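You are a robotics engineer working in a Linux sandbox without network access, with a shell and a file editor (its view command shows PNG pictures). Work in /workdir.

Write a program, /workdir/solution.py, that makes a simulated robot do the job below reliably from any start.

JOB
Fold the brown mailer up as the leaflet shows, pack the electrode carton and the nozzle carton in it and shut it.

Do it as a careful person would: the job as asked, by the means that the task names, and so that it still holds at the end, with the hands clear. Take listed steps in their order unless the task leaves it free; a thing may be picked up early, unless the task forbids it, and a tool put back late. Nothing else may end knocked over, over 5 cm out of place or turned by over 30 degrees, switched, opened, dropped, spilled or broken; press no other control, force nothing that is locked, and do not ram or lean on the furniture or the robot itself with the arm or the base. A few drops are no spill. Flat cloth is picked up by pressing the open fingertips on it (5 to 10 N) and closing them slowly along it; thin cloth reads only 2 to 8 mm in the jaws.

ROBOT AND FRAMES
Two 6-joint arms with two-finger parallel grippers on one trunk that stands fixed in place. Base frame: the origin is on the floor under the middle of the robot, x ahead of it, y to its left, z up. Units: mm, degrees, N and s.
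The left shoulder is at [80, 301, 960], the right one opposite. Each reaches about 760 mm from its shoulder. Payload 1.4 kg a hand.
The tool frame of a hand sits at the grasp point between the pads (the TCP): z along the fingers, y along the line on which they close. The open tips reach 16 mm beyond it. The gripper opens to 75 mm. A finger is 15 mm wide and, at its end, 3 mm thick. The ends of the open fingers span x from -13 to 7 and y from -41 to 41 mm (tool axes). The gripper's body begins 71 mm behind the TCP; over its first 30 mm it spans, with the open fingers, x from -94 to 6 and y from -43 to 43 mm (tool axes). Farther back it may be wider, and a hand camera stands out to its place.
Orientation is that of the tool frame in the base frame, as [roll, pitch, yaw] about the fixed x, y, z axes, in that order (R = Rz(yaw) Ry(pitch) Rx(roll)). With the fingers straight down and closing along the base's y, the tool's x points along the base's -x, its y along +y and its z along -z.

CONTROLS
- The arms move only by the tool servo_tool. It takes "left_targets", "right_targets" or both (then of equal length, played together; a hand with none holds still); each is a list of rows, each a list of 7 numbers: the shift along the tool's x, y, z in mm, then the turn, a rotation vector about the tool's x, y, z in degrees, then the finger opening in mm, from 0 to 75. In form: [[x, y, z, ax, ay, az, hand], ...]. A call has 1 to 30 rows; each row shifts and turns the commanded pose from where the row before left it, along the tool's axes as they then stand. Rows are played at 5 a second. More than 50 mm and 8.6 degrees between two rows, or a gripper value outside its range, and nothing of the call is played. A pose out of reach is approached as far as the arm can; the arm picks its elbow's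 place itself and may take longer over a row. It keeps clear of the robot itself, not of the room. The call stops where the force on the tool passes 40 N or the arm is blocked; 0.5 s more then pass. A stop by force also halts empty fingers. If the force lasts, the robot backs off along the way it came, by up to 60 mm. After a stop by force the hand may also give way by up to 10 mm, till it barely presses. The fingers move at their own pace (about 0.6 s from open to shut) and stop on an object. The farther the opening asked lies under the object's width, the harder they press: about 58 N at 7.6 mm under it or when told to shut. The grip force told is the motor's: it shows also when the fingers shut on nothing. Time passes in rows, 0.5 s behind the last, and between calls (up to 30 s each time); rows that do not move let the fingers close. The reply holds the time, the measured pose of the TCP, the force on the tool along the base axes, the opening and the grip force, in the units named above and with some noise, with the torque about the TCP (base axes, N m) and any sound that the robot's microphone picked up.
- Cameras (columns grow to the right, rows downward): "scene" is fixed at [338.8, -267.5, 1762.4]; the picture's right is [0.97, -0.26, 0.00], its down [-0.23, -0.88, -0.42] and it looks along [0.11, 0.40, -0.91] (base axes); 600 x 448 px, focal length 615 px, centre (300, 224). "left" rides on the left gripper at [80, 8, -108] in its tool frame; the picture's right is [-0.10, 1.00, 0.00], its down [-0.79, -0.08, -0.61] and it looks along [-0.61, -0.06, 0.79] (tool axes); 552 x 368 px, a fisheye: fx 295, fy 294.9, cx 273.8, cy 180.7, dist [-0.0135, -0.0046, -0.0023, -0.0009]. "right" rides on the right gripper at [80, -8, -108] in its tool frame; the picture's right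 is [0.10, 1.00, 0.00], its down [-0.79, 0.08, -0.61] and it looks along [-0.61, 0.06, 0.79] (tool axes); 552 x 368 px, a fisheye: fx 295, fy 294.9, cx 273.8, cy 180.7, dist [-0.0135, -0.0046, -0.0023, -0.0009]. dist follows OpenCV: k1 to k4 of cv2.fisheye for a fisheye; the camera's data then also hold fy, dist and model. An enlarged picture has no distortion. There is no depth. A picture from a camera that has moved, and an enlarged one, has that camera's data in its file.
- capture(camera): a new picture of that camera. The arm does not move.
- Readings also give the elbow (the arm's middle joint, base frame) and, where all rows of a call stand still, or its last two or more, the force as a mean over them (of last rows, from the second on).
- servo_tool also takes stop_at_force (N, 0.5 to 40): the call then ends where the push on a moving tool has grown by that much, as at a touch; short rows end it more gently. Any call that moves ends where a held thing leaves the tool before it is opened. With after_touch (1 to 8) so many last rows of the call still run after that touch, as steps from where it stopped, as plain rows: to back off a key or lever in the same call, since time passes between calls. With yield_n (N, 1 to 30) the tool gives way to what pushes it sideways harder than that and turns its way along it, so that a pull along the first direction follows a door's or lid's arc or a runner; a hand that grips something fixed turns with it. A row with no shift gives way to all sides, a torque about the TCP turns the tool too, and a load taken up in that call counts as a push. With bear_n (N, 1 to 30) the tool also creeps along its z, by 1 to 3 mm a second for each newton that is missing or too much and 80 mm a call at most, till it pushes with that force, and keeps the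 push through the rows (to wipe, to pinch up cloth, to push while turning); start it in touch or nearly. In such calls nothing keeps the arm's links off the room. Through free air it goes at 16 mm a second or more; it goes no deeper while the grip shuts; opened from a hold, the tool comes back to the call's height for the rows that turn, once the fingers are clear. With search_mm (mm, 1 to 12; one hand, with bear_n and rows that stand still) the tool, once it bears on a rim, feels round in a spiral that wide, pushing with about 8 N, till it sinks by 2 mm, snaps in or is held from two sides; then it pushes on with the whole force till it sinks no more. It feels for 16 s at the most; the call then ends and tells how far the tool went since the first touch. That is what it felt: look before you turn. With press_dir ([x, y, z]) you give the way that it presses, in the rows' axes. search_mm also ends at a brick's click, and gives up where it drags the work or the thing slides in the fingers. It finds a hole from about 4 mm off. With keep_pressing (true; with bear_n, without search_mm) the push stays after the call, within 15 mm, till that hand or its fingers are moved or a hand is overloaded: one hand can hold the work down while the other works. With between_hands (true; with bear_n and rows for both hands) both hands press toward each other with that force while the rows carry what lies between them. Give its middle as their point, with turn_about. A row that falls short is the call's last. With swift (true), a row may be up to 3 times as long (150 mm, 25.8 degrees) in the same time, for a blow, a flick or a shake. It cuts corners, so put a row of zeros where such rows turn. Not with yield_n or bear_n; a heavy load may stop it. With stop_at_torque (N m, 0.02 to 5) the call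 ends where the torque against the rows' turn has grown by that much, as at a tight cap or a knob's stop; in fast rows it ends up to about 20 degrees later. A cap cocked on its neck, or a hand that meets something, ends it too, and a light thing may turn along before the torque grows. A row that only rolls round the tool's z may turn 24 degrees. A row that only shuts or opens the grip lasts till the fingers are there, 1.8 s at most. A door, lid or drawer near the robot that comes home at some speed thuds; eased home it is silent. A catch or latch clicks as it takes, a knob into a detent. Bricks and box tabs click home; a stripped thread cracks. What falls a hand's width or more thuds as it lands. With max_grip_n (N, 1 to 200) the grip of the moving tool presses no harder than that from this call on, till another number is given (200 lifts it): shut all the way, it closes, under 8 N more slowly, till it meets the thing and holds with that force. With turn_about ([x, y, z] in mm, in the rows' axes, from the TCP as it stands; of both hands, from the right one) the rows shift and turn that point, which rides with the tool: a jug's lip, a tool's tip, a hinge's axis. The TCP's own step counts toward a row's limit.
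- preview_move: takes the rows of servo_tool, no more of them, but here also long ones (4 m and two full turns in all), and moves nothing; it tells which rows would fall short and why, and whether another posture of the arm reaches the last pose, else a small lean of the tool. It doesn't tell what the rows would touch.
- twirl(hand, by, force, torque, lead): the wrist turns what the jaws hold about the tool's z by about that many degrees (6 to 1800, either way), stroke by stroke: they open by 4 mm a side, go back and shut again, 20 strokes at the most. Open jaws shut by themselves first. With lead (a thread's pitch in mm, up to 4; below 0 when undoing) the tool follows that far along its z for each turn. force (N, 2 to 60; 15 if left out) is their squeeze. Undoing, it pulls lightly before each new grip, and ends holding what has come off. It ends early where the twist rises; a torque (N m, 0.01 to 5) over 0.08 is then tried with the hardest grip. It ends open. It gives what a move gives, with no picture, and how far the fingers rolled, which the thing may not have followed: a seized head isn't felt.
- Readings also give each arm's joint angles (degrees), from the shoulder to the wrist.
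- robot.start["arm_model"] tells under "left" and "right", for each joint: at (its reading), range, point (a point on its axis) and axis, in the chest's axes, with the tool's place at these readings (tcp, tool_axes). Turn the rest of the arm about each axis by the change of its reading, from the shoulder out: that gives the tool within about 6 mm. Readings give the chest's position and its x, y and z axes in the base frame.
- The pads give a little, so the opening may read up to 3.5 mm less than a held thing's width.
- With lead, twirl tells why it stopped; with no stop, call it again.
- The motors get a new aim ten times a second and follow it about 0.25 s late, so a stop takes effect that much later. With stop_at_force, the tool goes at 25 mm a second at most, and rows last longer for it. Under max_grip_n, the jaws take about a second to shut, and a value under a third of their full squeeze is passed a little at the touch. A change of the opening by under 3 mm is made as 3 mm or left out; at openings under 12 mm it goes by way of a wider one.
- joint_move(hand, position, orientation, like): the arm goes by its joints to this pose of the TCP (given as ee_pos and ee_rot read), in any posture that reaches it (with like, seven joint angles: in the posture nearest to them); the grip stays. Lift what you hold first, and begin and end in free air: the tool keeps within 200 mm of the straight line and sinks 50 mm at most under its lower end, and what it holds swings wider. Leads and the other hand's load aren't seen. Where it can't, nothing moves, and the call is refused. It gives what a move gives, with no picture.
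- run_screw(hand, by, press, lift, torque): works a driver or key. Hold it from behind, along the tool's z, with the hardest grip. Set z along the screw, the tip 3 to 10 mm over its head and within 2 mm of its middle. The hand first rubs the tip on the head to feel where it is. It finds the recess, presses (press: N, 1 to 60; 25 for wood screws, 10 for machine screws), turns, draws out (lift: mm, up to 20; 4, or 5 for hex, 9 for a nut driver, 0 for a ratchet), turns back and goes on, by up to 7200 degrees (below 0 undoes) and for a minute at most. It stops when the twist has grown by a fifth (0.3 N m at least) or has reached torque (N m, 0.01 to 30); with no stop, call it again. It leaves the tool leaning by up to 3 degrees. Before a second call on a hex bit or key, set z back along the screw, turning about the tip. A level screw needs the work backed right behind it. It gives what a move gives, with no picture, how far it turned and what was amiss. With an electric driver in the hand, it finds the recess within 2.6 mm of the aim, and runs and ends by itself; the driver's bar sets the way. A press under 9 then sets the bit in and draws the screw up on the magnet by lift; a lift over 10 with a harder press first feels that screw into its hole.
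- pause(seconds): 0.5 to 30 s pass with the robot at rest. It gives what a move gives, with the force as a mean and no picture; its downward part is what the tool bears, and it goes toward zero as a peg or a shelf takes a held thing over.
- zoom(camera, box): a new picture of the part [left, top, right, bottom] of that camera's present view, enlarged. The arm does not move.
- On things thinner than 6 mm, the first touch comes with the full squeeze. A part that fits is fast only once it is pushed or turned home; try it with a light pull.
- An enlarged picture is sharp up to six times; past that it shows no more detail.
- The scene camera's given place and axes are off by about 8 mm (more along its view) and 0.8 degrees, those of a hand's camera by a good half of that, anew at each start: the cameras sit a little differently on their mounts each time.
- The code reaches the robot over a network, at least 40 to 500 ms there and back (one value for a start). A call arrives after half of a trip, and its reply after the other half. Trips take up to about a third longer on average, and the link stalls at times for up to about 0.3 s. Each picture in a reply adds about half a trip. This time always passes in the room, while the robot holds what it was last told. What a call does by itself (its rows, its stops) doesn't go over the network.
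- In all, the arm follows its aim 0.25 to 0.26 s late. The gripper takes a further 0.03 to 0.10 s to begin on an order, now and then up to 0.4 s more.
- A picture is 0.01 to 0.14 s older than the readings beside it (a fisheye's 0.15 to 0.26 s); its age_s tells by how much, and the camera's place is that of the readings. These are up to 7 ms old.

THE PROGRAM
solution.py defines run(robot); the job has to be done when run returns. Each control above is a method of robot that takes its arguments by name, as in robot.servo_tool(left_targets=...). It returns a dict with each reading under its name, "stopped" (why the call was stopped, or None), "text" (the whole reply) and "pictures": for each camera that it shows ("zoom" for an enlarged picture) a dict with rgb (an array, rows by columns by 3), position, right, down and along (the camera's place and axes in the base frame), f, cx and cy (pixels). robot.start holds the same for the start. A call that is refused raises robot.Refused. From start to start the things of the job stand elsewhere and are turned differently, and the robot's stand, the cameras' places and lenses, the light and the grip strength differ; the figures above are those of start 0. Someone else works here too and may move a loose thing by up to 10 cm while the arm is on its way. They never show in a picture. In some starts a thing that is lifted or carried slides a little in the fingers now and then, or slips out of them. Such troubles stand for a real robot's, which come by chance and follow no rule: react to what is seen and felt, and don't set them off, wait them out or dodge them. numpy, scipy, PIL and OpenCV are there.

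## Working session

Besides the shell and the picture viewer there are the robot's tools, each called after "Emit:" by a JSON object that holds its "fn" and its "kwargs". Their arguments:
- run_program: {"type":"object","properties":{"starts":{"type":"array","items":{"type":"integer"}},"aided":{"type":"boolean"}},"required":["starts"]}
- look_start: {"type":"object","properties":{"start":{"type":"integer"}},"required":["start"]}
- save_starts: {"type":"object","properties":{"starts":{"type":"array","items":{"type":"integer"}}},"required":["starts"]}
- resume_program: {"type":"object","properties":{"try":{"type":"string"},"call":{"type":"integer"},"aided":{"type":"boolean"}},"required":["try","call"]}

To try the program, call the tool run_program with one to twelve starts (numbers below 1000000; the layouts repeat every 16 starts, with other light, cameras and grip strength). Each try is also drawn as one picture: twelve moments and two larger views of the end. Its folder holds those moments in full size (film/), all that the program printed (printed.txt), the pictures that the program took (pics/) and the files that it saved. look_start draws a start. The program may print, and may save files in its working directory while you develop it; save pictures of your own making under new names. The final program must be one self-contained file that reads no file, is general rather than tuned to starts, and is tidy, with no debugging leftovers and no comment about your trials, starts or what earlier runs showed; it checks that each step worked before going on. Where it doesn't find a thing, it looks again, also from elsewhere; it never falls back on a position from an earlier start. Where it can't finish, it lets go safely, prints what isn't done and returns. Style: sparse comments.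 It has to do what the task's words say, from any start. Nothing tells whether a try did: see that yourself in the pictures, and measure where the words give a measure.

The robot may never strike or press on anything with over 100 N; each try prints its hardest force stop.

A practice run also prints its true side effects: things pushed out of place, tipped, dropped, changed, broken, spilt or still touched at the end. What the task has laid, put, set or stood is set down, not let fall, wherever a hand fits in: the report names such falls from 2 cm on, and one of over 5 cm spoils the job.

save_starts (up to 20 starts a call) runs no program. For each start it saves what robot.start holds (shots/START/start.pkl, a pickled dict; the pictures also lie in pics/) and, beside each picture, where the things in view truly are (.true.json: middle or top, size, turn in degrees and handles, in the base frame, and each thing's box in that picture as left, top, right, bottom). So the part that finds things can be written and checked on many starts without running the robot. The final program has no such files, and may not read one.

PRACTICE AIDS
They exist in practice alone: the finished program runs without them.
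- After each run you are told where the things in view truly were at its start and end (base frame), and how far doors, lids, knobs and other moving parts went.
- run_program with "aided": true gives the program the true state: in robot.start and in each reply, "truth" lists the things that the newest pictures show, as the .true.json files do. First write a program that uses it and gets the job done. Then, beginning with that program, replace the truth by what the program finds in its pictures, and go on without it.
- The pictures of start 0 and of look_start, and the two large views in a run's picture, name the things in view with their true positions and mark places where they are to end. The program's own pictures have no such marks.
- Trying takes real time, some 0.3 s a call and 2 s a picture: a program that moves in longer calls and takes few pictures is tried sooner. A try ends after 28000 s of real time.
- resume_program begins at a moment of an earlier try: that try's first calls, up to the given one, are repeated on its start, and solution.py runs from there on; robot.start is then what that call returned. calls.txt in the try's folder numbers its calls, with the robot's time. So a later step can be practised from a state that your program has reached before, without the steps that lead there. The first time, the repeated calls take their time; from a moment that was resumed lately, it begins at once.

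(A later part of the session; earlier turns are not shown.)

View /workdir/v/leaf.png

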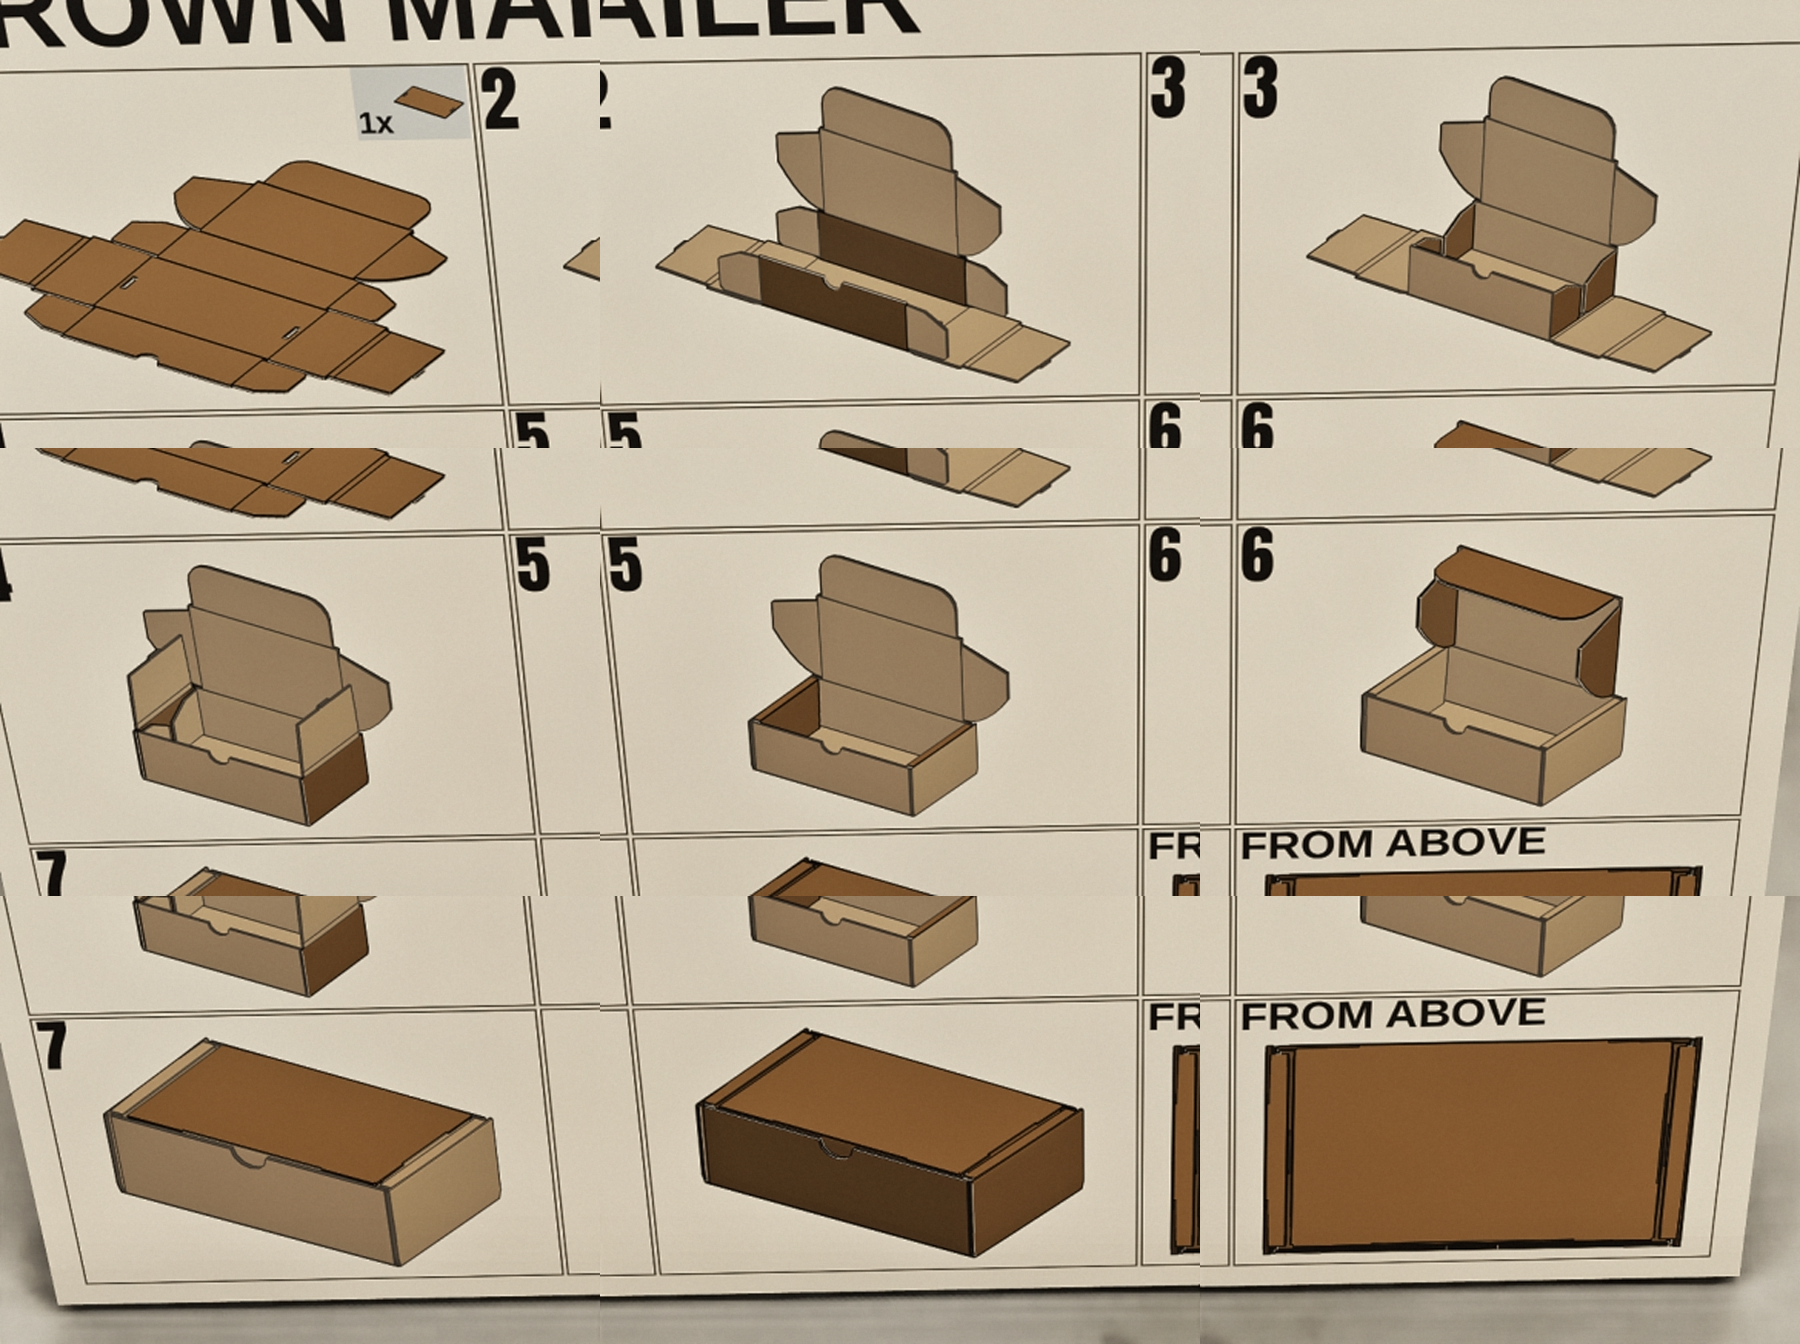

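```bash
cd /workdir; cat > geo.py <<'E'
import json,glob,numpy as np,collections
acc=collections.defaultdict(lambda: collections.defaultdict(list))
for s in range(16):
    ths={}
    for c in ['scene','left','right']:
        for x in json.load(open(f'shots/{s}/pics/000_{c}.true.json'))['things']: ths[x['name']]=x
    m=ths['brown mailer']; 
    # refine yaw from pivots
    c=np.array(m['centre']); a=np.radians(m['yaw'])
    if 'brown mailer left inner wall' in ths and 'brown mailer right inner wall' in ths:
        d=np.array(ths['brown mailer right inner wall']['handles'][0])-np.array(ths['brown mailer left inner wall']['handles'][0]); a=np.arctan2(d[1],d[0])
    R=np.array([[np.cos(a),-np.sin(a),0],[np.sin(a),np.cos(a),0],[0,0,1]])
    for n,x in ths.items():
        if n.startswith('brown mailer '):
            for k in ('centre','pivot','top'):
                if k in x: acc[n][k].append(R.T@(np.array(x[k])-c))
            if 'handles' in x:
                for i,h in enumerate(x['handles']): acc[n]['h%d'%i].append(R.T@(np.array(h)-c))
            if 'axis' in x: acc[n]['axis'].append(R.T@np.array(x['axis']))
        elif n not in('brown mailer',): 
            pass
    print(s,[ (n,x['centre'],x.get('size'),x.get('yaw')) for n,x in ths.items() if not n.startswith('brown') and 'carton' not in n])
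for n,d in sorted(acc.items()):
    print(n[13:],{k:(np.round(np.mean(v,0),1).tolist()) for k,v in d.items()},len(list(d.values())[0]))
E
python3 geo.py
```

```text
0 []
1 []
2 []
3 []
4 []
5 []
6 []
7 []
8 [('parts bin', [720.0, -370.0, 800.0], [150.0, 220.0, 120.0], -94.0)]
9 []
10 []
11 []
12 []
13 []
14 []
15 []
back wall {'centre': [0.1, 81.1, 0.0], 'pivot': [0.1, 51.4, 0.0], 'axis': [1.0, 0.0, 0.0]} 10
front wall {'centre': [0.1, -80.6, 0.0], 'pivot': [0.1, -51.5, 0.0], 'axis': [-1.0, -0.0, 0.0]} 11
inside {'top': [0.1, 3.9, 2.0]} 16
left back ear {'centre': [-107.3, 79.6, 0.0], 'pivot': [-84.5, 81.7, 0.0], 'h0': [-124.1, 75.6, 0.0], 'axis': [-0.0, 1.0, 0.0]} 9
left front ear {'centre': [-107.2, -79.7, 0.0], 'pivot': [-84.6, -81.8, 0.0], 'h0': [-124.4, -75.8, 0.0], 'axis': [-0.0, 1.0, 0.0]} 10
left inner wall {'centre': [-182.9, 0.1, 0.0], 'pivot': [-154.0, 0.1, 0.0], 'h0': [-204.1, -0.0, 0.0], 'axis': [-0.0, 1.0, 0.0]} 10
left lid wing {'centre': [-98.5, 160.5, 0.0], 'pivot': [-77.0, 158.7, 0.0], 'h0': [-118.8, 170.8, 0.0], 'axis': [0.0, 1.0, 0.0]} 2
left outer wall {'centre': [-117.8, -0.1, 0.0], 'pivot': [-88.2, -0.1, 0.0], 'axis': [-0.0, 1.0, 0.0]} 10
left wall top {'centre': [-150.8, -0.0, 0.0], 'pivot': [-147.0, -0.1, 0.0], 'axis': [-0.0, 1.0, 0.0]} 7
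lid {'centre': [-0.3, 160.2, 0.0], 'pivot': [-0.3, 109.8, 0.0], 'axis': [1.0, 0.0, 0.0]} 4
right back ear {'centre': [107.4, 79.5, 0.0], 'pivot': [85.0, 81.7, 0.0], 'h0': [124.6, 75.9, 0.0], 'axis': [0.0, -1.0, 0.0]} 12
right front ear {'centre': [107.6, -79.5, 0.0], 'pivot': [85.1, -81.9, 0.0], 'h0': [124.4, -75.8, 0.0], 'axis': [0.0, -1.0, 0.0]} 13
right inner wall {'centre': [182.9, -0.1, 0.0], 'pivot': [154.1, -0.1, 0.0], 'h0': [204.3, -0.1, 0.0], 'axis': [0.0, -1.0, 0.0]} 15
right lid wing {'centre': [98.1, 160.5, 0.0], 'pivot': [76.6, 158.8, 0.0], 'h0': [118.7, 170.8, 0.0], 'axis': [0.0, -1.0, 0.0]} 4
right outer wall {'centre': [118.0, -0.0, 0.0], 'pivot': [88.5, 0.1, 0.0], 'axis': [0.0, -1.0, 0.0]} 13
right wall top {'centre': [150.9, -0.0, 0.0], 'pivot': [147.6, -0.1, 0.0], 'axis': [0.0, -1.0, 0.0]} 13
tuck flap {'centre': [0.4, 236.1, 0.0], 'pivot': [-0.0, 210.0, 0.0], 'h0': [-0.1, 253.5, 0.0], 'axis': [1.0, 0.0, 0.0]} 2
```

```bash
cd /workdir; cat > solution.py <<'E'
import cv2, numpy as np, pickle
def run(robot):
    out=[]
    for y in range(105,310,70):
        for x in range(195,410,75):
            r=robot.zoom(camera='scene',box=[x,y,x+100,y+75])
            out.append(r['pictures']['zoom'])
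    pickle.dump((out,r.get('truth'),robot.start),open('zooms.pkl','wb'))
    print(r['text']); print(r.keys())
E
```

```text
(no output)
```

Emit:
{"fn": "run_program", "kwargs": {"starts": [4], "aided": true}}

```text
start 4: the program ran to its end; ended at 5 s after 9 calls; force stops 0; side effects: none; picture: runs/003_start4/film.png
truly, at the start (base frame, mm): brown mailer middle [472.0, 30.0, 741.0], turned -98.0 degrees; electrode carton middle [575.0, 295.0, 748.0], turned -168.0 degrees; brown mailer inside top [476.0, 29.0, 743.0], turned -98.0 degrees; nozzle carton middle [528.0, -245.0, 748.0], turned -153.0 degrees; brown mailer right inner wall middle [446.0, -151.0, 741.0], turned to -0.0 degrees (shut 90.0, open 0.0)
truly, at the end (base frame, mm): brown mailer middle [472.0, 30.0, 741.0], turned -98.0 degrees; electrode carton middle [575.0, 295.0, 748.0], turned -168.0 degrees; brown mailer inside top [476.0, 29.0, 743.0], turned -98.0 degrees; nozzle carton middle [528.0, -245.0, 748.0], turned -153.0 degrees; brown mailer right inner wall middle [446.0, -151.0, 741.0], turned to -0.0 degrees (shut 90.0, open 0.0)
truly, parts that move: brown mailer right inner wall turns from 90 (shut) to 0 (open) degrees: -0 at the start, -0 to -0 on the way, -0 at the end
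5.97 times; it has an f, cx and cy of its own
dict_keys(['stopped', 'text', '5.97 times; it has an f, cx and cy of its own', 'truth', 'pictures'])
```

```bash
cd /workdir; ls runs/003_start4; cat > rect.py <<'E'
import pickle,cv2,numpy as np
out,truth,start=pickle.load(open('runs/003_start4/zooms.pkl','rb'))
print(type(truth), truth if not isinstance(truth,list) else [t['name'] for t in truth])
S=3.0
xs=np.arange(-230,230,1/S); ys=np.arange(280,-130,-1/S)
X,Y=np.meshgrid(xs,ys)
a=np.radians(-98.2); 
P=np.stack([472+X*np.cos(a)-Y*np.sin(a),30+X*np.sin(a)+Y*np.cos(a),0*X+743],-1)
im=np.zeros(X.shape+(3,)); W=np.zeros(X.shape)+1e-9
for p in out:
    d=P-p['position']; z=d@p['along']; u=p['cx']+p['f']*(d@p['right'])/z; v=p['cy']+p['f']*(d@p['down'])/z
    w=np.clip(np.minimum(np.minimum(u,599-u),np.minimum(v,447-v)),0,30)
    im+=cv2.remap(p['rgb'],u.astype('f4'),v.astype('f4'),cv2.INTER_LINEAR)*w[...,None]; W+=w
im=(im/W[...,None]).astype('u1')
cv2.imwrite('v/rect.png',im[:,:,::-1])
E
python3 rect.py
```

```text
calls.txt
film
film.png
pics
printed.txt
solution.py
zooms.pkl
<class 'list'> ['brown mailer', 'electrode carton', 'brown mailer inside', 'nozzle carton', 'brown mailer right inner wall']
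```

View /workdir/v/rect.png

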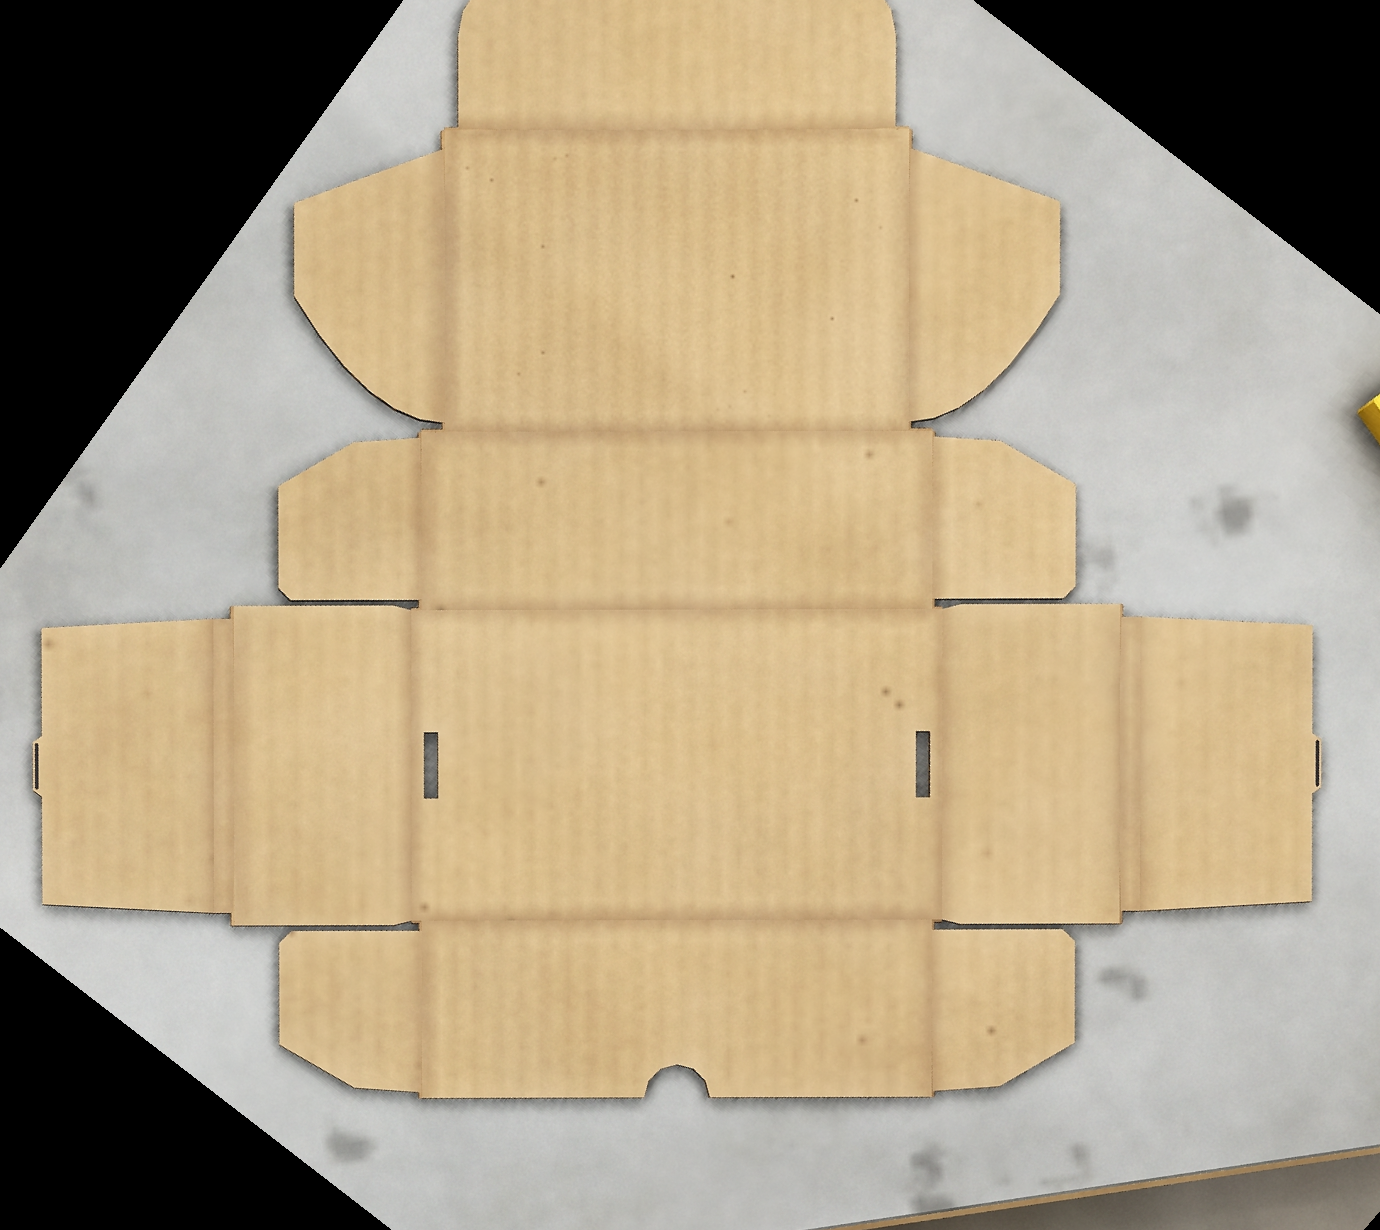

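```bash
cd /workdir; cat > solution.py <<'E'
import cv2, numpy as np, pickle, time, os
from scipy.spatial.transform import Rotation as Ro
def proj(p,P):
    d=np.array(P)-p['position']; z=d@p['along']; return p['cx']+p['f']*(d@p['right'])/z, p['cy']+p['f']*(d@p['down'])/z
def run(robot):
    print(os.getcwd(), os.path.exists('/workdir/geo.py'))
    sc=robot.start['pictures']['scene']
    def z(r,h='right'):
        u,v=proj(sc,np.array(r[h+'_ee_pos'])+[30,0,40]); robot.zoom(camera='scene',box=[int(u-100),int(v-75),int(u+100),int(v+75)])
    r=robot.servo_tool(right_targets=[[-30,0,35,0,0,0,75]]*4+[[0,0,0,0,0,0,75]]*2)
    print(r['text'],list(r['pictures']),list(r.keys()))
    z(r)
    r=robot.servo_tool(right_targets=[[0,0,0,0,0,7.5,75]]*12)
    print(r['right_ee_pos'],r['right_ee_rot'],r['t'])
    z(r)
    r=robot.servo_tool(right_targets=[[0,0,0,0,0,0,0]]*2)
    print(r['right_ee_pos'],r['right_ee_rot'],r['t'])
    z(r)
    r=robot.servo_tool(right_targets=[[0,0,0,0,0,-7.5,0]]*24)
    print(r['right_ee_pos'],r['right_ee_rot'],r['t'])
    z(r)
    r=robot.capture(camera='right'); print(r['text'])
    r=robot.preview_move(right_targets=[[-400,0,0,0,0,0,0]]); print(r['text'])
E
```

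```text
(no output)
```

Emit:
{"fn": "run_program", "kwargs": {"starts": [15], "aided": true}}

```text
start 15: the program ran to its end; ended at 15 s after 10 calls; force stops 0; side effects: none; picture: runs/004_start15/film.png
truly, at the start (base frame, mm): brown mailer middle [372.0, -27.0, 741.0], turned -117.0 degrees; electrode carton middle [434.0, 260.0, 748.0], turned 56.0 degrees; brown mailer inside top [375.0, -29.0, 743.0], turned -117.0 degrees; nozzle carton middle [359.0, -342.0, 748.0], turned -171.0 degrees; brown mailer left front ear middle [350.0, 104.0, 741.0], turned to -0.0 degrees (shut 90.0, open 0.0); brown mailer front wall middle [300.0, 9.0, 741.0], turned to 0.0 degrees (shut 90.0, open 0.0); brown mailer left outer wall middle [425.0, 78.0, 741.0], turned to -0.0 degrees (shut 90.0, open 0.0); brown mailer left wall top middle [440.0, 107.0, 741.0], turned to -0.0 degrees (shut 90.0, open 0.0); brown mailer left inner wall middle [455.0, 136.0, 741.0], turned to -0.0 degrees (shut 90.0, open 0.0); brown mailer left back ear middle [491.0, 32.0, 741.0], turned to 0.0 degrees (shut 90.0, open 0.0); brown mailer right front ear middle [252.0, -87.0, 741.0], turned to -0.0 degrees (shut 90.0, open 0.0); brown mailer back wall middle [444.0, -64.0, 741.0], turned to -0.0 degrees (shut 90.0, open 0.0); brown mailer right outer wall middle [318.0, -133.0, 741.0], turned to -0.0 degrees (shut 90.0, open 0.0); brown mailer right wall top middle [303.0, -162.0, 741.0], turned to -0.0 degrees (shut 90.0, open 0.0); brown mailer right inner wall middle [289.0, -190.0, 741.0], turned to -0.0 degrees (shut 90.0, open 0.0); brown mailer right back ear middle [394.0, -159.0, 741.0], turned to 0.0 degrees (shut 90.0, open 0.0)
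truly, at the end (base frame, mm): brown mailer middle [372.0, -27.0, 741.0], turned -117.0 degrees; electrode carton middle [434.0, 260.0, 748.0], turned 56.0 degrees; brown mailer inside top [375.0, -29.0, 743.0], turned -117.0 degrees; nozzle carton middle [359.0, -342.0, 748.0], turned -171.0 degrees; brown mailer right back ear middle [394.0, -159.0, 741.0], turned to 0.0 degrees (shut 90.0, open 0.0); brown mailer right outer wall middle [318.0, -133.0, 741.0], turned to -0.0 degrees (shut 90.0, open 0.0); brown mailer back wall middle [444.0, -64.0, 741.0], turned to -0.0 degrees (shut 90.0, open 0.0); brown mailer right wall top middle [303.0, -162.0, 741.0], turned to -0.0 degrees (shut 90.0, open 0.0); brown mailer right inner wall middle [289.0, -190.0, 741.0], turned to -0.0 degrees (shut 90.0, open 0.0); brown mailer right front ear middle [252.0, -87.0, 741.0], turned to -0.0 degrees (shut 90.0, open 0.0); brown mailer right lid wing middle [470.0, -188.0, 741.0], turned to 0.0 degrees (shut 90.0, open 0.0); brown mailer front wall middle [300.0, 9.0, 741.0], turned to 0.0 degrees (shut 90.0, open 0.0); brown mailer lid middle [515.0, -100.0, 741.0], turned to -0.0 degrees (shut 90.0, open 0.0); brown mailer left front ear middle [350.0, 104.0, 741.0], turned to -0.0 degrees (shut 90.0, open 0.0); brown mailer left back ear middle [491.0, 32.0, 741.0], turned to 0.0 degrees (shut 90.0, open 0.0); brown mailer left outer wall middle [425.0, 78.0, 741.0], turned to -0.0 degrees (shut 90.0, open 0.0)
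truly, parts that move: brown mailer left front ear turns from 90 (shut) to 0 (open) degrees: -0 at the start, -0 to -0 on the way, -0 at the end; brown mailer front wall turns from 90 (shut) to 0 (open) degrees: 0 at the start, 0 to 0 on the way, 0 at the end; brown mailer left outer wall turns from 90 (shut) to 0 (open) degrees: -0 at the start, -0 to -0 on the way, -0 at the end; brown mailer left wall top turns from 90 (shut) to 0 (open) degrees: -0 at the start, -0 to -0 on the way, -0 at the end; brown mailer left inner wall turns from 90 (shut) to 0 (open) degrees: -0 at the start, -0 to -0 on the way, -0 at the end; brown mailer left back ear turns from 90 (shut) to 0 (open) degrees: 0 at the start, 0 to 0 on the way, 0 at the end; brown mailer right front ear turns from 90 (shut) to 0 (open) degrees: -0 at the start, -0 to -0 on the way, -0 at the end; brown mailer back wall turns from 90 (shut) to 0 (open) degrees: -0 at the start, -0 to -0 on the way, -0 at the end
/workdir/runs/004_start15 True
t: 1.9
left_ee_pos: [327.2, 70.9, 951.9]
left_ee_rot: [-179.9, 0.2, 179.9]
left_ft_force: [-0.7, -1.2, 0.1]
left_mean force: [-0.25, 0.25, 0.18]
left_wrist_torque: [0.0, 0.0, 0.0]
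left_grip_width: 75.0
left_grasp_force: 0.1
left_joint angles: [36.4, 25.4, 0.0, 79.7, 74.6, 90.1, 36.3]
left_elbow: [167.0, 220.8, 1198.1]
right_ee_pos: [370.9, -106.7, 875.9]
right_ee_rot: [179.8, 0.2, 179.9]
right_ft_force: [-2.4, -1.0, 0.0]
right_mean force: [-2.6, -1.43, -0.86]
right_wrist_torque: [0.01, -0.01, 0.02]
right_grip_width: 75.0
right_grasp_force: 0.1
right_joint angles: [28.5, 32.0, 0.0, 87.2, 60.5, 89.9, 28.7]
right_elbow: [201.1, -223.9, 1184.0]
right joints allow a turn about the tool's z of: [90.0, -90.0]
chest position: [0.0, 0.1, 959.9]
chest axes: [[1.0, 0.0, 0.0], [0.0, 1.0, 0.0], [0.0, 0.0, 1.0]] [] ['stopped', 'text', 't', 'left_ee_pos', 'left_ee_rot', 'left_ft_force', 'left_mean force', 'left_wrist_torque', 'left_grip_width', 'left_grasp_force', 'left_joint angles', 'left_elbow', 'right_ee_pos', 'right_ee_rot', 'right_ft_force', 'right_mean force', 'right_wrist_torque', 'right_grip_width', 'right_grasp_force', 'right_joint angles', 'right_elbow', "right joints allow a turn about the tool's z of", 'chest position', 'chest axes', 'truth', 'pictures']
[370.6, -105.6, 875.0] [-179.6, 0.0, 90.1] 5.5
[370.8, -105.9, 876.0] [179.9, -0.2, 90.1] 7.4
[371.4, -105.2, 875.4] [179.8, 0.0, -90.4] 13.4
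taken
right hand would fall short: row 1 (row 1: the arm would meet the other arm; short by 397.0 mm and 0.0 degrees; no clear posture reaches the last pose from here)
```

```bash
cd /workdir; cat > mont.py <<'E'
import cv2,sys,glob,numpy as np
def mont(files,out,cols=3,scale=1.0,label=True):
    a=[]
    for f in files:
        im=cv2.imread(f) if isinstance(f,str) else f
        if scale!=1: im=cv2.resize(im,None,fx=scale,fy=scale,interpolation=cv2.INTER_AREA if scale<1 else cv2.INTER_CUBIC)
        if label and isinstance(f,str): cv2.putText(im,f.split('/')[-1][:-4],(3,14),0,.5,(0,0,255),1)
        a.append(im)
    h=max(i.shape[0] for i in a); w=max(i.shape[1] for i in a)
    rows=(len(a)+cols-1)//cols
    M=np.zeros((rows*h,cols*w,3),'u1')
    for k,i in enumerate(a): M[k//cols*h:k//cols*h+i.shape[0],k%cols*w:k%cols*w+i.shape[1]]=i
    cv2.imwrite(out,M)
if __name__=='__main__':
    cols=int(sys.argv[1]); scale=float(sys.argv[2]); mont(sys.argv[3:],'/workdir/v/m.png',cols,scale)
E
ls runs/004_start15/pics/*png; python3 mont.py 3 0.85 runs/004_start15/pics/00[1-9]*png
```

```text
runs/004_start15/pics/000_left.png
runs/004_start15/pics/000_right.png
runs/004_start15/pics/000_scene.png
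runs/004_start15/pics/002_zoom.png
runs/004_start15/pics/005_zoom.png
runs/004_start15/pics/007_zoom.png
runs/004_start15/pics/010_zoom.png
runs/004_start15/pics/011_right.png
```

View /workdir/v/m.png

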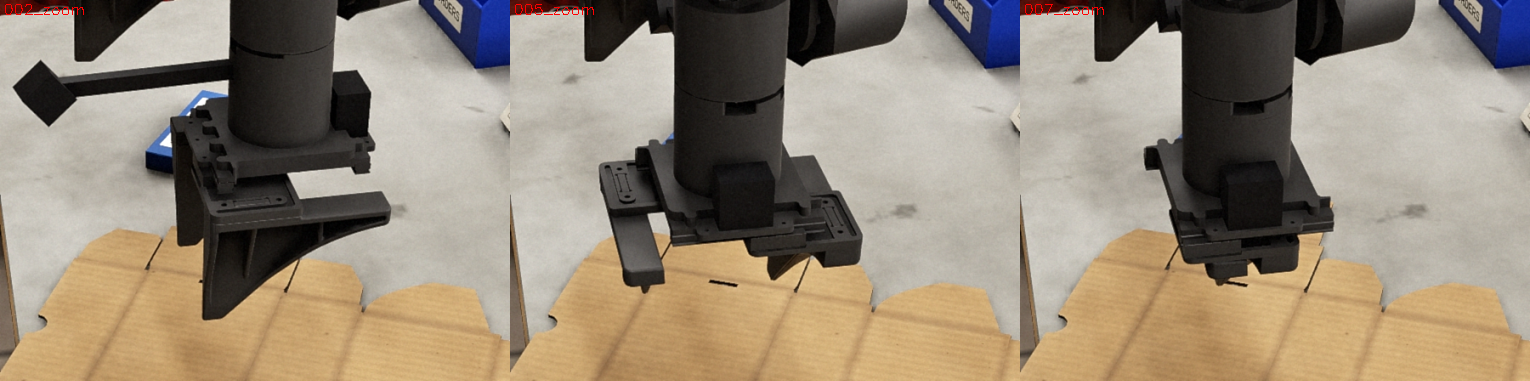

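```bash
cd /workdir; pip list 2>/dev/null | head -50; which gcc g++ cc; python3 - <<'E'
import pickle,numpy as np
np.set_printoptions(precision=2,suppress=True,linewidth=150)
from scipy.spatial.transform import Rotation as Ro
for s in (0,3,7):
  d=pickle.load(open(f'shots/{s}/start.pkl','rb'))
  for h in ('left','right'):
    m=d['arm_model'][h]
    idx=[0,1,3,4,5,6]
    at=np.array(m['at'])[idx]; P=np.array(m['point'])[idx]; A=np.array(m['axis'])[idx]
    A/=np.linalg.norm(A,axis=1)[:,None]
    q0=np.array([0,0,90,90,90,0.])
    R=np.eye(3); t=np.zeros(3); Ps=[];As=[]
    for i in range(6):
        Ps.append(R@P[i]+t); As.append(R@A[i])
        r=Ro.from_rotvec(A[i]*np.radians(q0[i]-at[i])).as_matrix()
        t=R@(P[i]-r@P[i])+t; R=R@r
    print(s,h,np.array(Ps).round(1).tolist(),np.array(As).round(3).tolist(),R@m['tcp']+t,(R@np.array(m['tool_axes']).T).round(3).tolist())
E
```

```text
0 left [[60.0, 300.0, -40.9], [80.0, 300.0, 0.0], [79.9, 300.0, 264.0], [324.9, 299.9, 324.0], [364.5, 300.0, 250.0], [325.0, 300.0, 214.7]] [[0.0, 0.0, -1.0], [-0.0, 1.0, 0.0], [-0.0, 1.0, 0.0], [-0.0, 1.0, 0.0], [1.0, 0.0, 0.0], [-0.0, 0.0, 1.0]] [281.04 299.98  83.74] [[-1.0, -0.0, 0.0], [-0.0, 1.0, -0.0], [-0.0, -0.0, -1.0]]
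0 right [[60.0, -300.0, -40.9], [80.0, -300.0, 0.0], [80.0, -300.0, 264.0], [325.0, -300.0, 324.1], [364.5, -300.0, 250.1], [325.0, -300.1, 214.8]] [[0.0, 0.0, 1.0], [0.0, 1.0, 0.0], [0.0, 1.0, 0.0], [0.0, 1.0, 0.0], [-1.0, 0.0, -0.0], [0.0, -0.0, -1.0]] [ 281.07 -300.01   83.77] [[-1.0, 0.0, 0.0], [0.0, 1.0, -0.0], [-0.0, -0.0, -1.0]]
3 left [[60.0, 300.0, -40.9], [80.0, 300.0, 0.0], [80.0, 300.0, 264.0], [325.0, 300.0, 324.0], [364.5, 300.1, 250.0], [325.0, 300.0, 214.7]] [[0.0, 0.0, -1.0], [-0.0, 1.0, 0.0], [-0.0, 1.0, -0.0], [-0.0, 1.0, -0.0], [1.0, 0.0, -0.0], [0.0, 0.0, 1.0]] [281.04 300.01  83.71] [[-1.0, -0.0, -0.0], [-0.0, 1.0, -0.0], [0.0, -0.0, -1.0]]
3 right [[60.0, -300.0, -40.9], [80.0, -300.0, 0.0], [80.0, -300.0, 264.0], [324.9, -300.0, 324.0], [364.5, -300.0, 250.0], [325.0, -300.0, 214.7]] [[0.0, 0.0, 1.0], [0.0, 1.0, 0.0], [0.0, 1.0, 0.0], [0.0, 1.0, 0.0], [-1.0, 0.0, 0.0], [0.0, -0.0, -1.0]] [ 281.02 -300.05   83.68] [[-1.0, 0.0, 0.0], [0.0, 1.0, -0.0], [-0.0, -0.0, -1.0]]
7 left [[60.0, 300.0, -40.9], [79.9, 300.0, 0.0], [79.9, 300.0, 264.0], [325.0, 300.0, 324.0], [364.5, 300.1, 250.0], [325.0, 300.0, 214.7]] [[0.0, 0.0, -1.0], [-0.0, 1.0, 0.0], [-0.0, 1.0, -0.0], [-0.0, 1.0, -0.0], [1.0, 0.0, -0.0], [0.0, -0.0, 1.0]] [280.99 300.07  83.7 ] [[-1.0, -0.0, -0.0], [-0.0, 1.0, 0.0], [0.0, 0.0, -1.0]]
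7 right [[60.0, -300.0, -40.9], [80.0, -300.0, 0.0], [80.0, -300.0, 264.1], [325.0, -300.0, 324.0], [364.6, -300.0, 250.0], [325.0, -299.9, 214.7]] [[0.0, 0.0, 1.0], [-0.0, 1.0, 0.0], [-0.0, 1.0, -0.0], [-0.0, 1.0, 0.0], [-1.0, 0.0, -0.0], [-0.0, -0.0, -1.0]] [ 281.04 -300.     83.68] [[-1.0, -0.0, -0.0], [-0.0, 1.0, -0.0], [0.0, -0.0, -1.0]]which: no gcc in (/usr/local/sbin:/usr/local/bin:/usr/sbin:/usr/bin:/sbin:/bin)
which: no g++ in (/usr/local/sbin:/usr/local/bin:/usr/sbin:/usr/bin:/sbin:/bin)
which: no cc in (/usr/local/sbin:/usr/local/bin:/usr/sbin:/usr/bin:/sbin:/bin)
```

```bash
mkdir -p /workdir/dev; cd /workdir/dev; cat > kin.py <<'E'
import numpy as np
from scipy.spatial.transform import Rotation as Ro

HANDS = ('left', 'right')
SIDE = {'left': 1.0, 'right': -1.0}
TABLE = 740.0
Q_LO = np.array([-148, -88, 2, -88, 2, -118.0])
Q_HI = np.array([173, 118, 175, 88, 178, 118.0])
Q_REF = np.array([0, 0, 90, 90, 90, 0.0])
UP = np.array([0, 0, 1.0])


def unit(v):
    v = np.asarray(v, float)
    return v / np.linalg.norm(v)


def rot(axis, deg):
    x, y, z = axis
    k = np.array([[0, -z, y], [z, 0, -x], [-y, x, 0.0]])
    a = np.radians(deg)
    return np.eye(3) + np.sin(a) * k + (1 - np.cos(a)) * (k @ k)


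def frame(r=None, p=(0, 0, 0)):
    t = np.eye(4)
    if r is not None:
        t[:3, :3] = r
    t[:3, 3] = p
    return t


def inv(t):
    return frame(t[:3, :3].T, -t[:3, :3].T @ t[:3, 3])


def apply(t, p):
    return np.asarray(p, float) @ t[:3, :3].T + t[:3, 3]


def about(point, axis, deg):
    r = rot(axis, deg)
    return frame(r, np.asarray(point, float) - r @ point)


def twist(v):
    return frame(Ro.from_rotvec(v[3:6], degrees=True).as_matrix(), v[:3])


def untwist(t):
    return np.r_[t[:3, 3], Ro.from_matrix(t[:3, :3]).as_rotvec(degrees=True)]


def planar(x, y, yaw, z=TABLE):
    return frame(rot(UP, yaw), (x, y, z))


def yaw_of(t):
    return np.degrees(np.arctan2(t[1, 0], t[0, 0]))


def wrap(a, period=360.0):
    return (a + period / 2) % period - period / 2


def joint_axes(hand):
    s = SIDE[hand]
    points = np.array([[60, 0, 919], [80, 0, 960], [80, 0, 1224], [325, 0, 1284],
                       [364.5, 0, 1210], [325, 0, 1174.7]]) + [0, 300 * s, 0]
    axes = np.array([[0, 0, -s], [0, 1, 0], [0, 1, 0], [0, 1, 0], [s, 0, 0], [0, 0, s]])
    return points, axes, frame(np.diag([-1, 1, -1.0]), (281, 300 * s, 1043.7))


def fk(hand, q, full=False):
    points, axes, tool = joint_axes(hand)
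    t, ps, axs = np.eye(4), [], []
    for p, a, d in zip(points, axes, q - Q_REF):
        ps.append(apply(t, p))
        axs.append(t[:3, :3] @ a)
        t = t @ about(p, a, d)
    return (t @ tool, np.array(ps), np.array(axs)) if full else t @ tool


def ik(hand, t):
    """Elbow-up joint angles for a tool pose, and the margin (degrees) to the nearest limit."""
    s = SIDE[hand]
    r = t[:3, :3]
    wrist = apply(t, (-44, 0, -166.3)) - (60, 300 * s, 960)
    heading = np.degrees(np.arctan2(wrist[1], wrist[0]))
    m = rot(UP, -heading) @ r @ np.diag([-1, 1, -1.0])
    pitch, roll, spin = Ro.from_matrix(m).as_euler('YXZ', degrees=True)
    u = np.hypot(wrist[0], wrist[1]) - 20 + 74 * np.sin(np.radians(pitch))
    v = wrist[2] + 74 * np.cos(np.radians(pitch))
    d, fore = np.hypot(u, v), np.hypot(245, 60)
    c = (d * d - 264 ** 2 - fore ** 2) / (2 * 264 * fore)
    bend = np.arccos(np.clip(c, -1, 1))
    q2 = np.degrees(np.arctan2(u, v) - np.arctan2(fore * np.sin(bend), 264 + fore * np.cos(bend)))
    q3 = np.degrees(bend) + 13.76
    q = np.array([-s * heading, q2, q3, 180 + pitch - q2 - q3, 90 + s * roll, s * spin])
    margin = min((q - Q_LO).min(), (Q_HI - q).min(), q3 - 35)
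    return q, margin - max(0.0, d - 264 - fore)


def joints(reply, hand):
    return np.array(reply[hand + '_joint angles'], float)[[0, 1, 3, 4, 5, 6]]


def read_pose(reply, hand):
    return frame(Ro.from_euler('xyz', reply[hand + '_ee_rot'], degrees=True).as_matrix(),
                 reply[hand + '_ee_pos'])


def between(a, b, f):
    turn = Ro.from_matrix(a[:3, :3].T @ b[:3, :3]).as_rotvec()
    return frame(a[:3, :3] @ Ro.from_rotvec(turn * f).as_matrix(), a[:3, 3] + f * (b[:3, 3] - a[:3, 3]))


def aim(along, back):
    """Tool axes with the fingers along one direction and the camera side toward another."""
    z = unit(along)
    x = unit(np.asarray(back, float) - z * (z @ back))
    return np.column_stack([x, np.cross(z, x), z])
E
cat > cam.py <<'E'
import numpy as np, cv2
from kin import *


class View:
    """A picture with its camera; pose has the columns right, down, along."""

    def __init__(self, pic, pose=None):
        self.rgb = pic['rgb']
        self.f, self.fy = pic['f'], pic.get('fy', pic['f'])
        self.c = np.array([pic['cx'], pic['cy']])
        self.dist = np.array(pic['dist']) if pic.get('model') == 'fisheye' else None
        axes = np.column_stack([pic['right'], pic['down'], pic['along']])
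        self.given = frame(Ro.from_matrix(axes).as_matrix(), pic['position'])
        self.pose = self.given.copy() if pose is None else pose

    def project(self, points, pose=None):
        pose = self.pose if pose is None else pose
        d = (points - pose[:3, 3]) @ pose[:3, :3]
        if self.dist is None:
            xy = d[..., :2] / np.maximum(d[..., 2:], 1.0)
        else:
            r = np.maximum(np.hypot(d[..., 0], d[..., 1]), 1e-9)
            a = np.minimum(np.arctan2(r, d[..., 2]), 1.35)
            k, a2 = self.dist, a * a
            xy = d[..., :2] * (a * (1 + a2 * (k[0] + a2 * (k[1] + a2 * (k[2] + a2 * k[3])))) / r)[..., None]
        return xy * (self.f, self.fy) + self.c - 0.5

    def rays(self, pixels):
        xy = (np.asarray(pixels, float) + 0.5 - self.c) / (self.f, self.fy)
        if self.dist is None:
            d = np.concatenate([xy, np.ones(xy.shape[:-1] + (1,))], -1)
        else:
            r = np.maximum(np.linalg.norm(xy, axis=-1, keepdims=True), 1e-9)
            a, k = r, self.dist
            for _ in range(6):
                a2 = a * a
                a = r / (1 + a2 * (k[0] + a2 * (k[1] + a2 * (k[2] + a2 * k[3]))))
            d = np.concatenate([xy / r * np.sin(a), np.cos(a)], -1)
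        return d @ self.pose[:3, :3].T

    def on_level(self, pixels, z):
        d = self.rays(pixels)
        return self.pose[:3, 3] + d * ((z - self.pose[2, 3]) / d[..., 2:])


def sample(image, uv, border=0):
    uv = np.asarray(uv, np.float32)
    return cv2.remap(image, uv[..., 0], uv[..., 1], cv2.INTER_LINEAR, borderValue=(border,) * 4)
E
cat > t_kin.py <<'E'
from kin import *
import pickle
np.set_printoptions(precision=2,suppress=True,linewidth=150)
for s in (0,3,7):
  d=pickle.load(open(f'../shots/{s}/start.pkl','rb'))
  for h in HANDS:
    q=joints(d,h); print(untwist(inv(read_pose(d,h))@fk(h,q)), ik(h,read_pose(d,h))[0]-q, untwist(inv(read_pose(d,h))@__import__('cam').View(d['pictures'][h]).given))
for h in HANDS:
    q=np.array([20,30,70,20,50,-40.]); print(ik(h,fk(h,q)))
E
python3 t_kin.py
```

```text
[-0.01  0.01  0.28  0.    0.01  0.  ] [ 0.   -0.02 -0.04  0.05 -0.    0.  ] [  80.73    7.6  -108.37  -28.38  -31.42   91.84]
[ 0.27 -0.04  0.16 -0.02  0.07  0.  ] [ 0.02 -0.02 -0.03 -0.02  0.    0.02] [  80.26   -7.9  -107.28  -30.5   -27.76   81.19]
[-0.22  0.15 -0.08 -0.06 -0.12 -0.  ] [-0.01  0.07 -0.05  0.1  -0.07 -0.01] [  80.44    8.35 -108.27  -28.44  -31.37   91.77]
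[ 0.15  0.11  0.14 -0.06  0.09  0.  ] [ 0.02 -0.03 -0.01 -0.    0.1   0.02] [  79.91   -7.84 -107.18  -30.5   -27.65   81.11]
[-0.01 -0.38  0.29  0.09  0.07  0.1 ] [-0.04 -0.04 -0.02 -0.05  0.03  0.06] [  79.07    8.01 -108.48  -28.47  -31.47   91.78]
[-0.21 -0.3   0.2   0.02 -0.02 -0.  ] [ 0.05  0.02 -0.07  0.05 -0.03  0.05] [  79.5    -7.84 -107.34  -30.62  -27.76   81.05]
(array([ 20.,  30.,  70.,  20.,  50., -40.]), np.float64(34.999214888208854))
(array([ 20.,  30.,  70.,  20.,  50., -40.]), np.float64(34.999214888208854))
```

```bash
cd /workdir/dev; cat > arms0.py <<'E'
import numpy as np
from kin import *
from cam import *


class Arms:
    def __init__(self, robot):
        self.robot = robot
        self.last = robot.start
        self.cmd = {h: read_pose(robot.start, h) for h in HANDS}
        self.grip = {h: 75.0 for h in HANDS}

    def pose(self, h):
        return read_pose(self.last, h)

    def play(self, paths, step=40.0, turn=8.0, hold=0, **kw):
        """paths: hand -> list of (pose, grip)."""
        n = max(len(p) for p in paths.values())
        rows = {h: [] for h in paths}
        cur = {h: self.cmd[h] for h in paths}
        poses = {h: [] for h in paths}
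        for i in range(n):
            tg = {h: p[min(i, len(p) - 1)] for h, p in paths.items()}
            k = 1
            for h in paths:
                d = untwist(inv(cur[h]) @ tg[h][0])
                k = max(k, int(np.ceil(np.linalg.norm(d[:3]) / step)), int(np.ceil(np.linalg.norm(d[3:]) / turn)))
            for h in paths:
                a = cur[h]
                for j in range(1, k + 1):
                    t = between(a, tg[h][0], j / k)
                    rows[h].append([float(v) for v in untwist(inv(cur[h]) @ t)] + [float(tg[h][1])])
                    cur[h] = t
                    poses[h].append(t)
        for h in paths:
            for _ in range(hold):
                rows[h].append([0.0] * 6 + [rows[h][-1][6]]); poses[h].append(poses[h][-1])
        total = len(rows[h])
        for i in range(0, total, 30):
            self.last = self.robot.servo_tool(**{h + '_targets': r[i:i + 30] for h, r in rows.items()}, **kw)
            for h in paths:
                j = min(i + 30, total) - 1
                self.cmd[h] = poses[h][j]; self.grip[h] = rows[h][j][6]
            if self.last['stopped']:
                print('STOP', self.last['stopped'])
                for h in paths:
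                    self.cmd[h] = self.pose(h)
                break
        return self.last

    def go(self, h, t, grip=None, **kw):
        return self.play({h: [(t, self.grip[h] if grip is None else grip)]}, **kw)
E
cd ..; cat > solution.py <<'E'
import sys; sys.path.insert(0,'/workdir/dev')
import pickle
from arms0 import *
np.set_printoptions(precision=1,suppress=True,linewidth=150)
def run(robot):
    A=Arms(robot)
    m=[t for t in robot.start['truth'] if t['name']=='brown mailer'][0]
    M=planar(m['centre'][0],m['centre'][1],m['yaw'])
    rng=np.random.default_rng(1)
    data=[]
    for h in HANDS:
        home=A.cmd[h]; s=SIDE[h]; n=0; qprev=joints(A.last,h)
        while n<18:
            p=apply(M,[rng.uniform(-150,50)*s,rng.uniform(-90,90),rng.uniform(50,150)])
            R=rot([0,1,0],rng.uniform(-40,5))@rot([1,0,0],-s*rng.uniform(-10,45))@rot(UP,-s*rng.uniform(-30,100))@np.diag([-1,1,-1.])
            T=frame(R,p); q,mg=ik(h,T)
            if mg<5: continue
            n+=1
            r=A.go(h,T,75 if n%2 else 0,hold=1)
            pic=robot.capture(camera=h)['pictures'][h]
            print(h,untwist(inv(T)@A.pose(h)),A.pose(h)[:3,3]-p,joints(r,h)-q,r[h+'_ft_force'])
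            data.append(dict(h=h,T=T,r={k:v for k,v in r.items() if k!='pictures'},pic=pic))
        A.go(h,home,75)
    pickle.dump((robot.start,data),open('cal.pkl','wb'))
E
```

```text
(no output)
```

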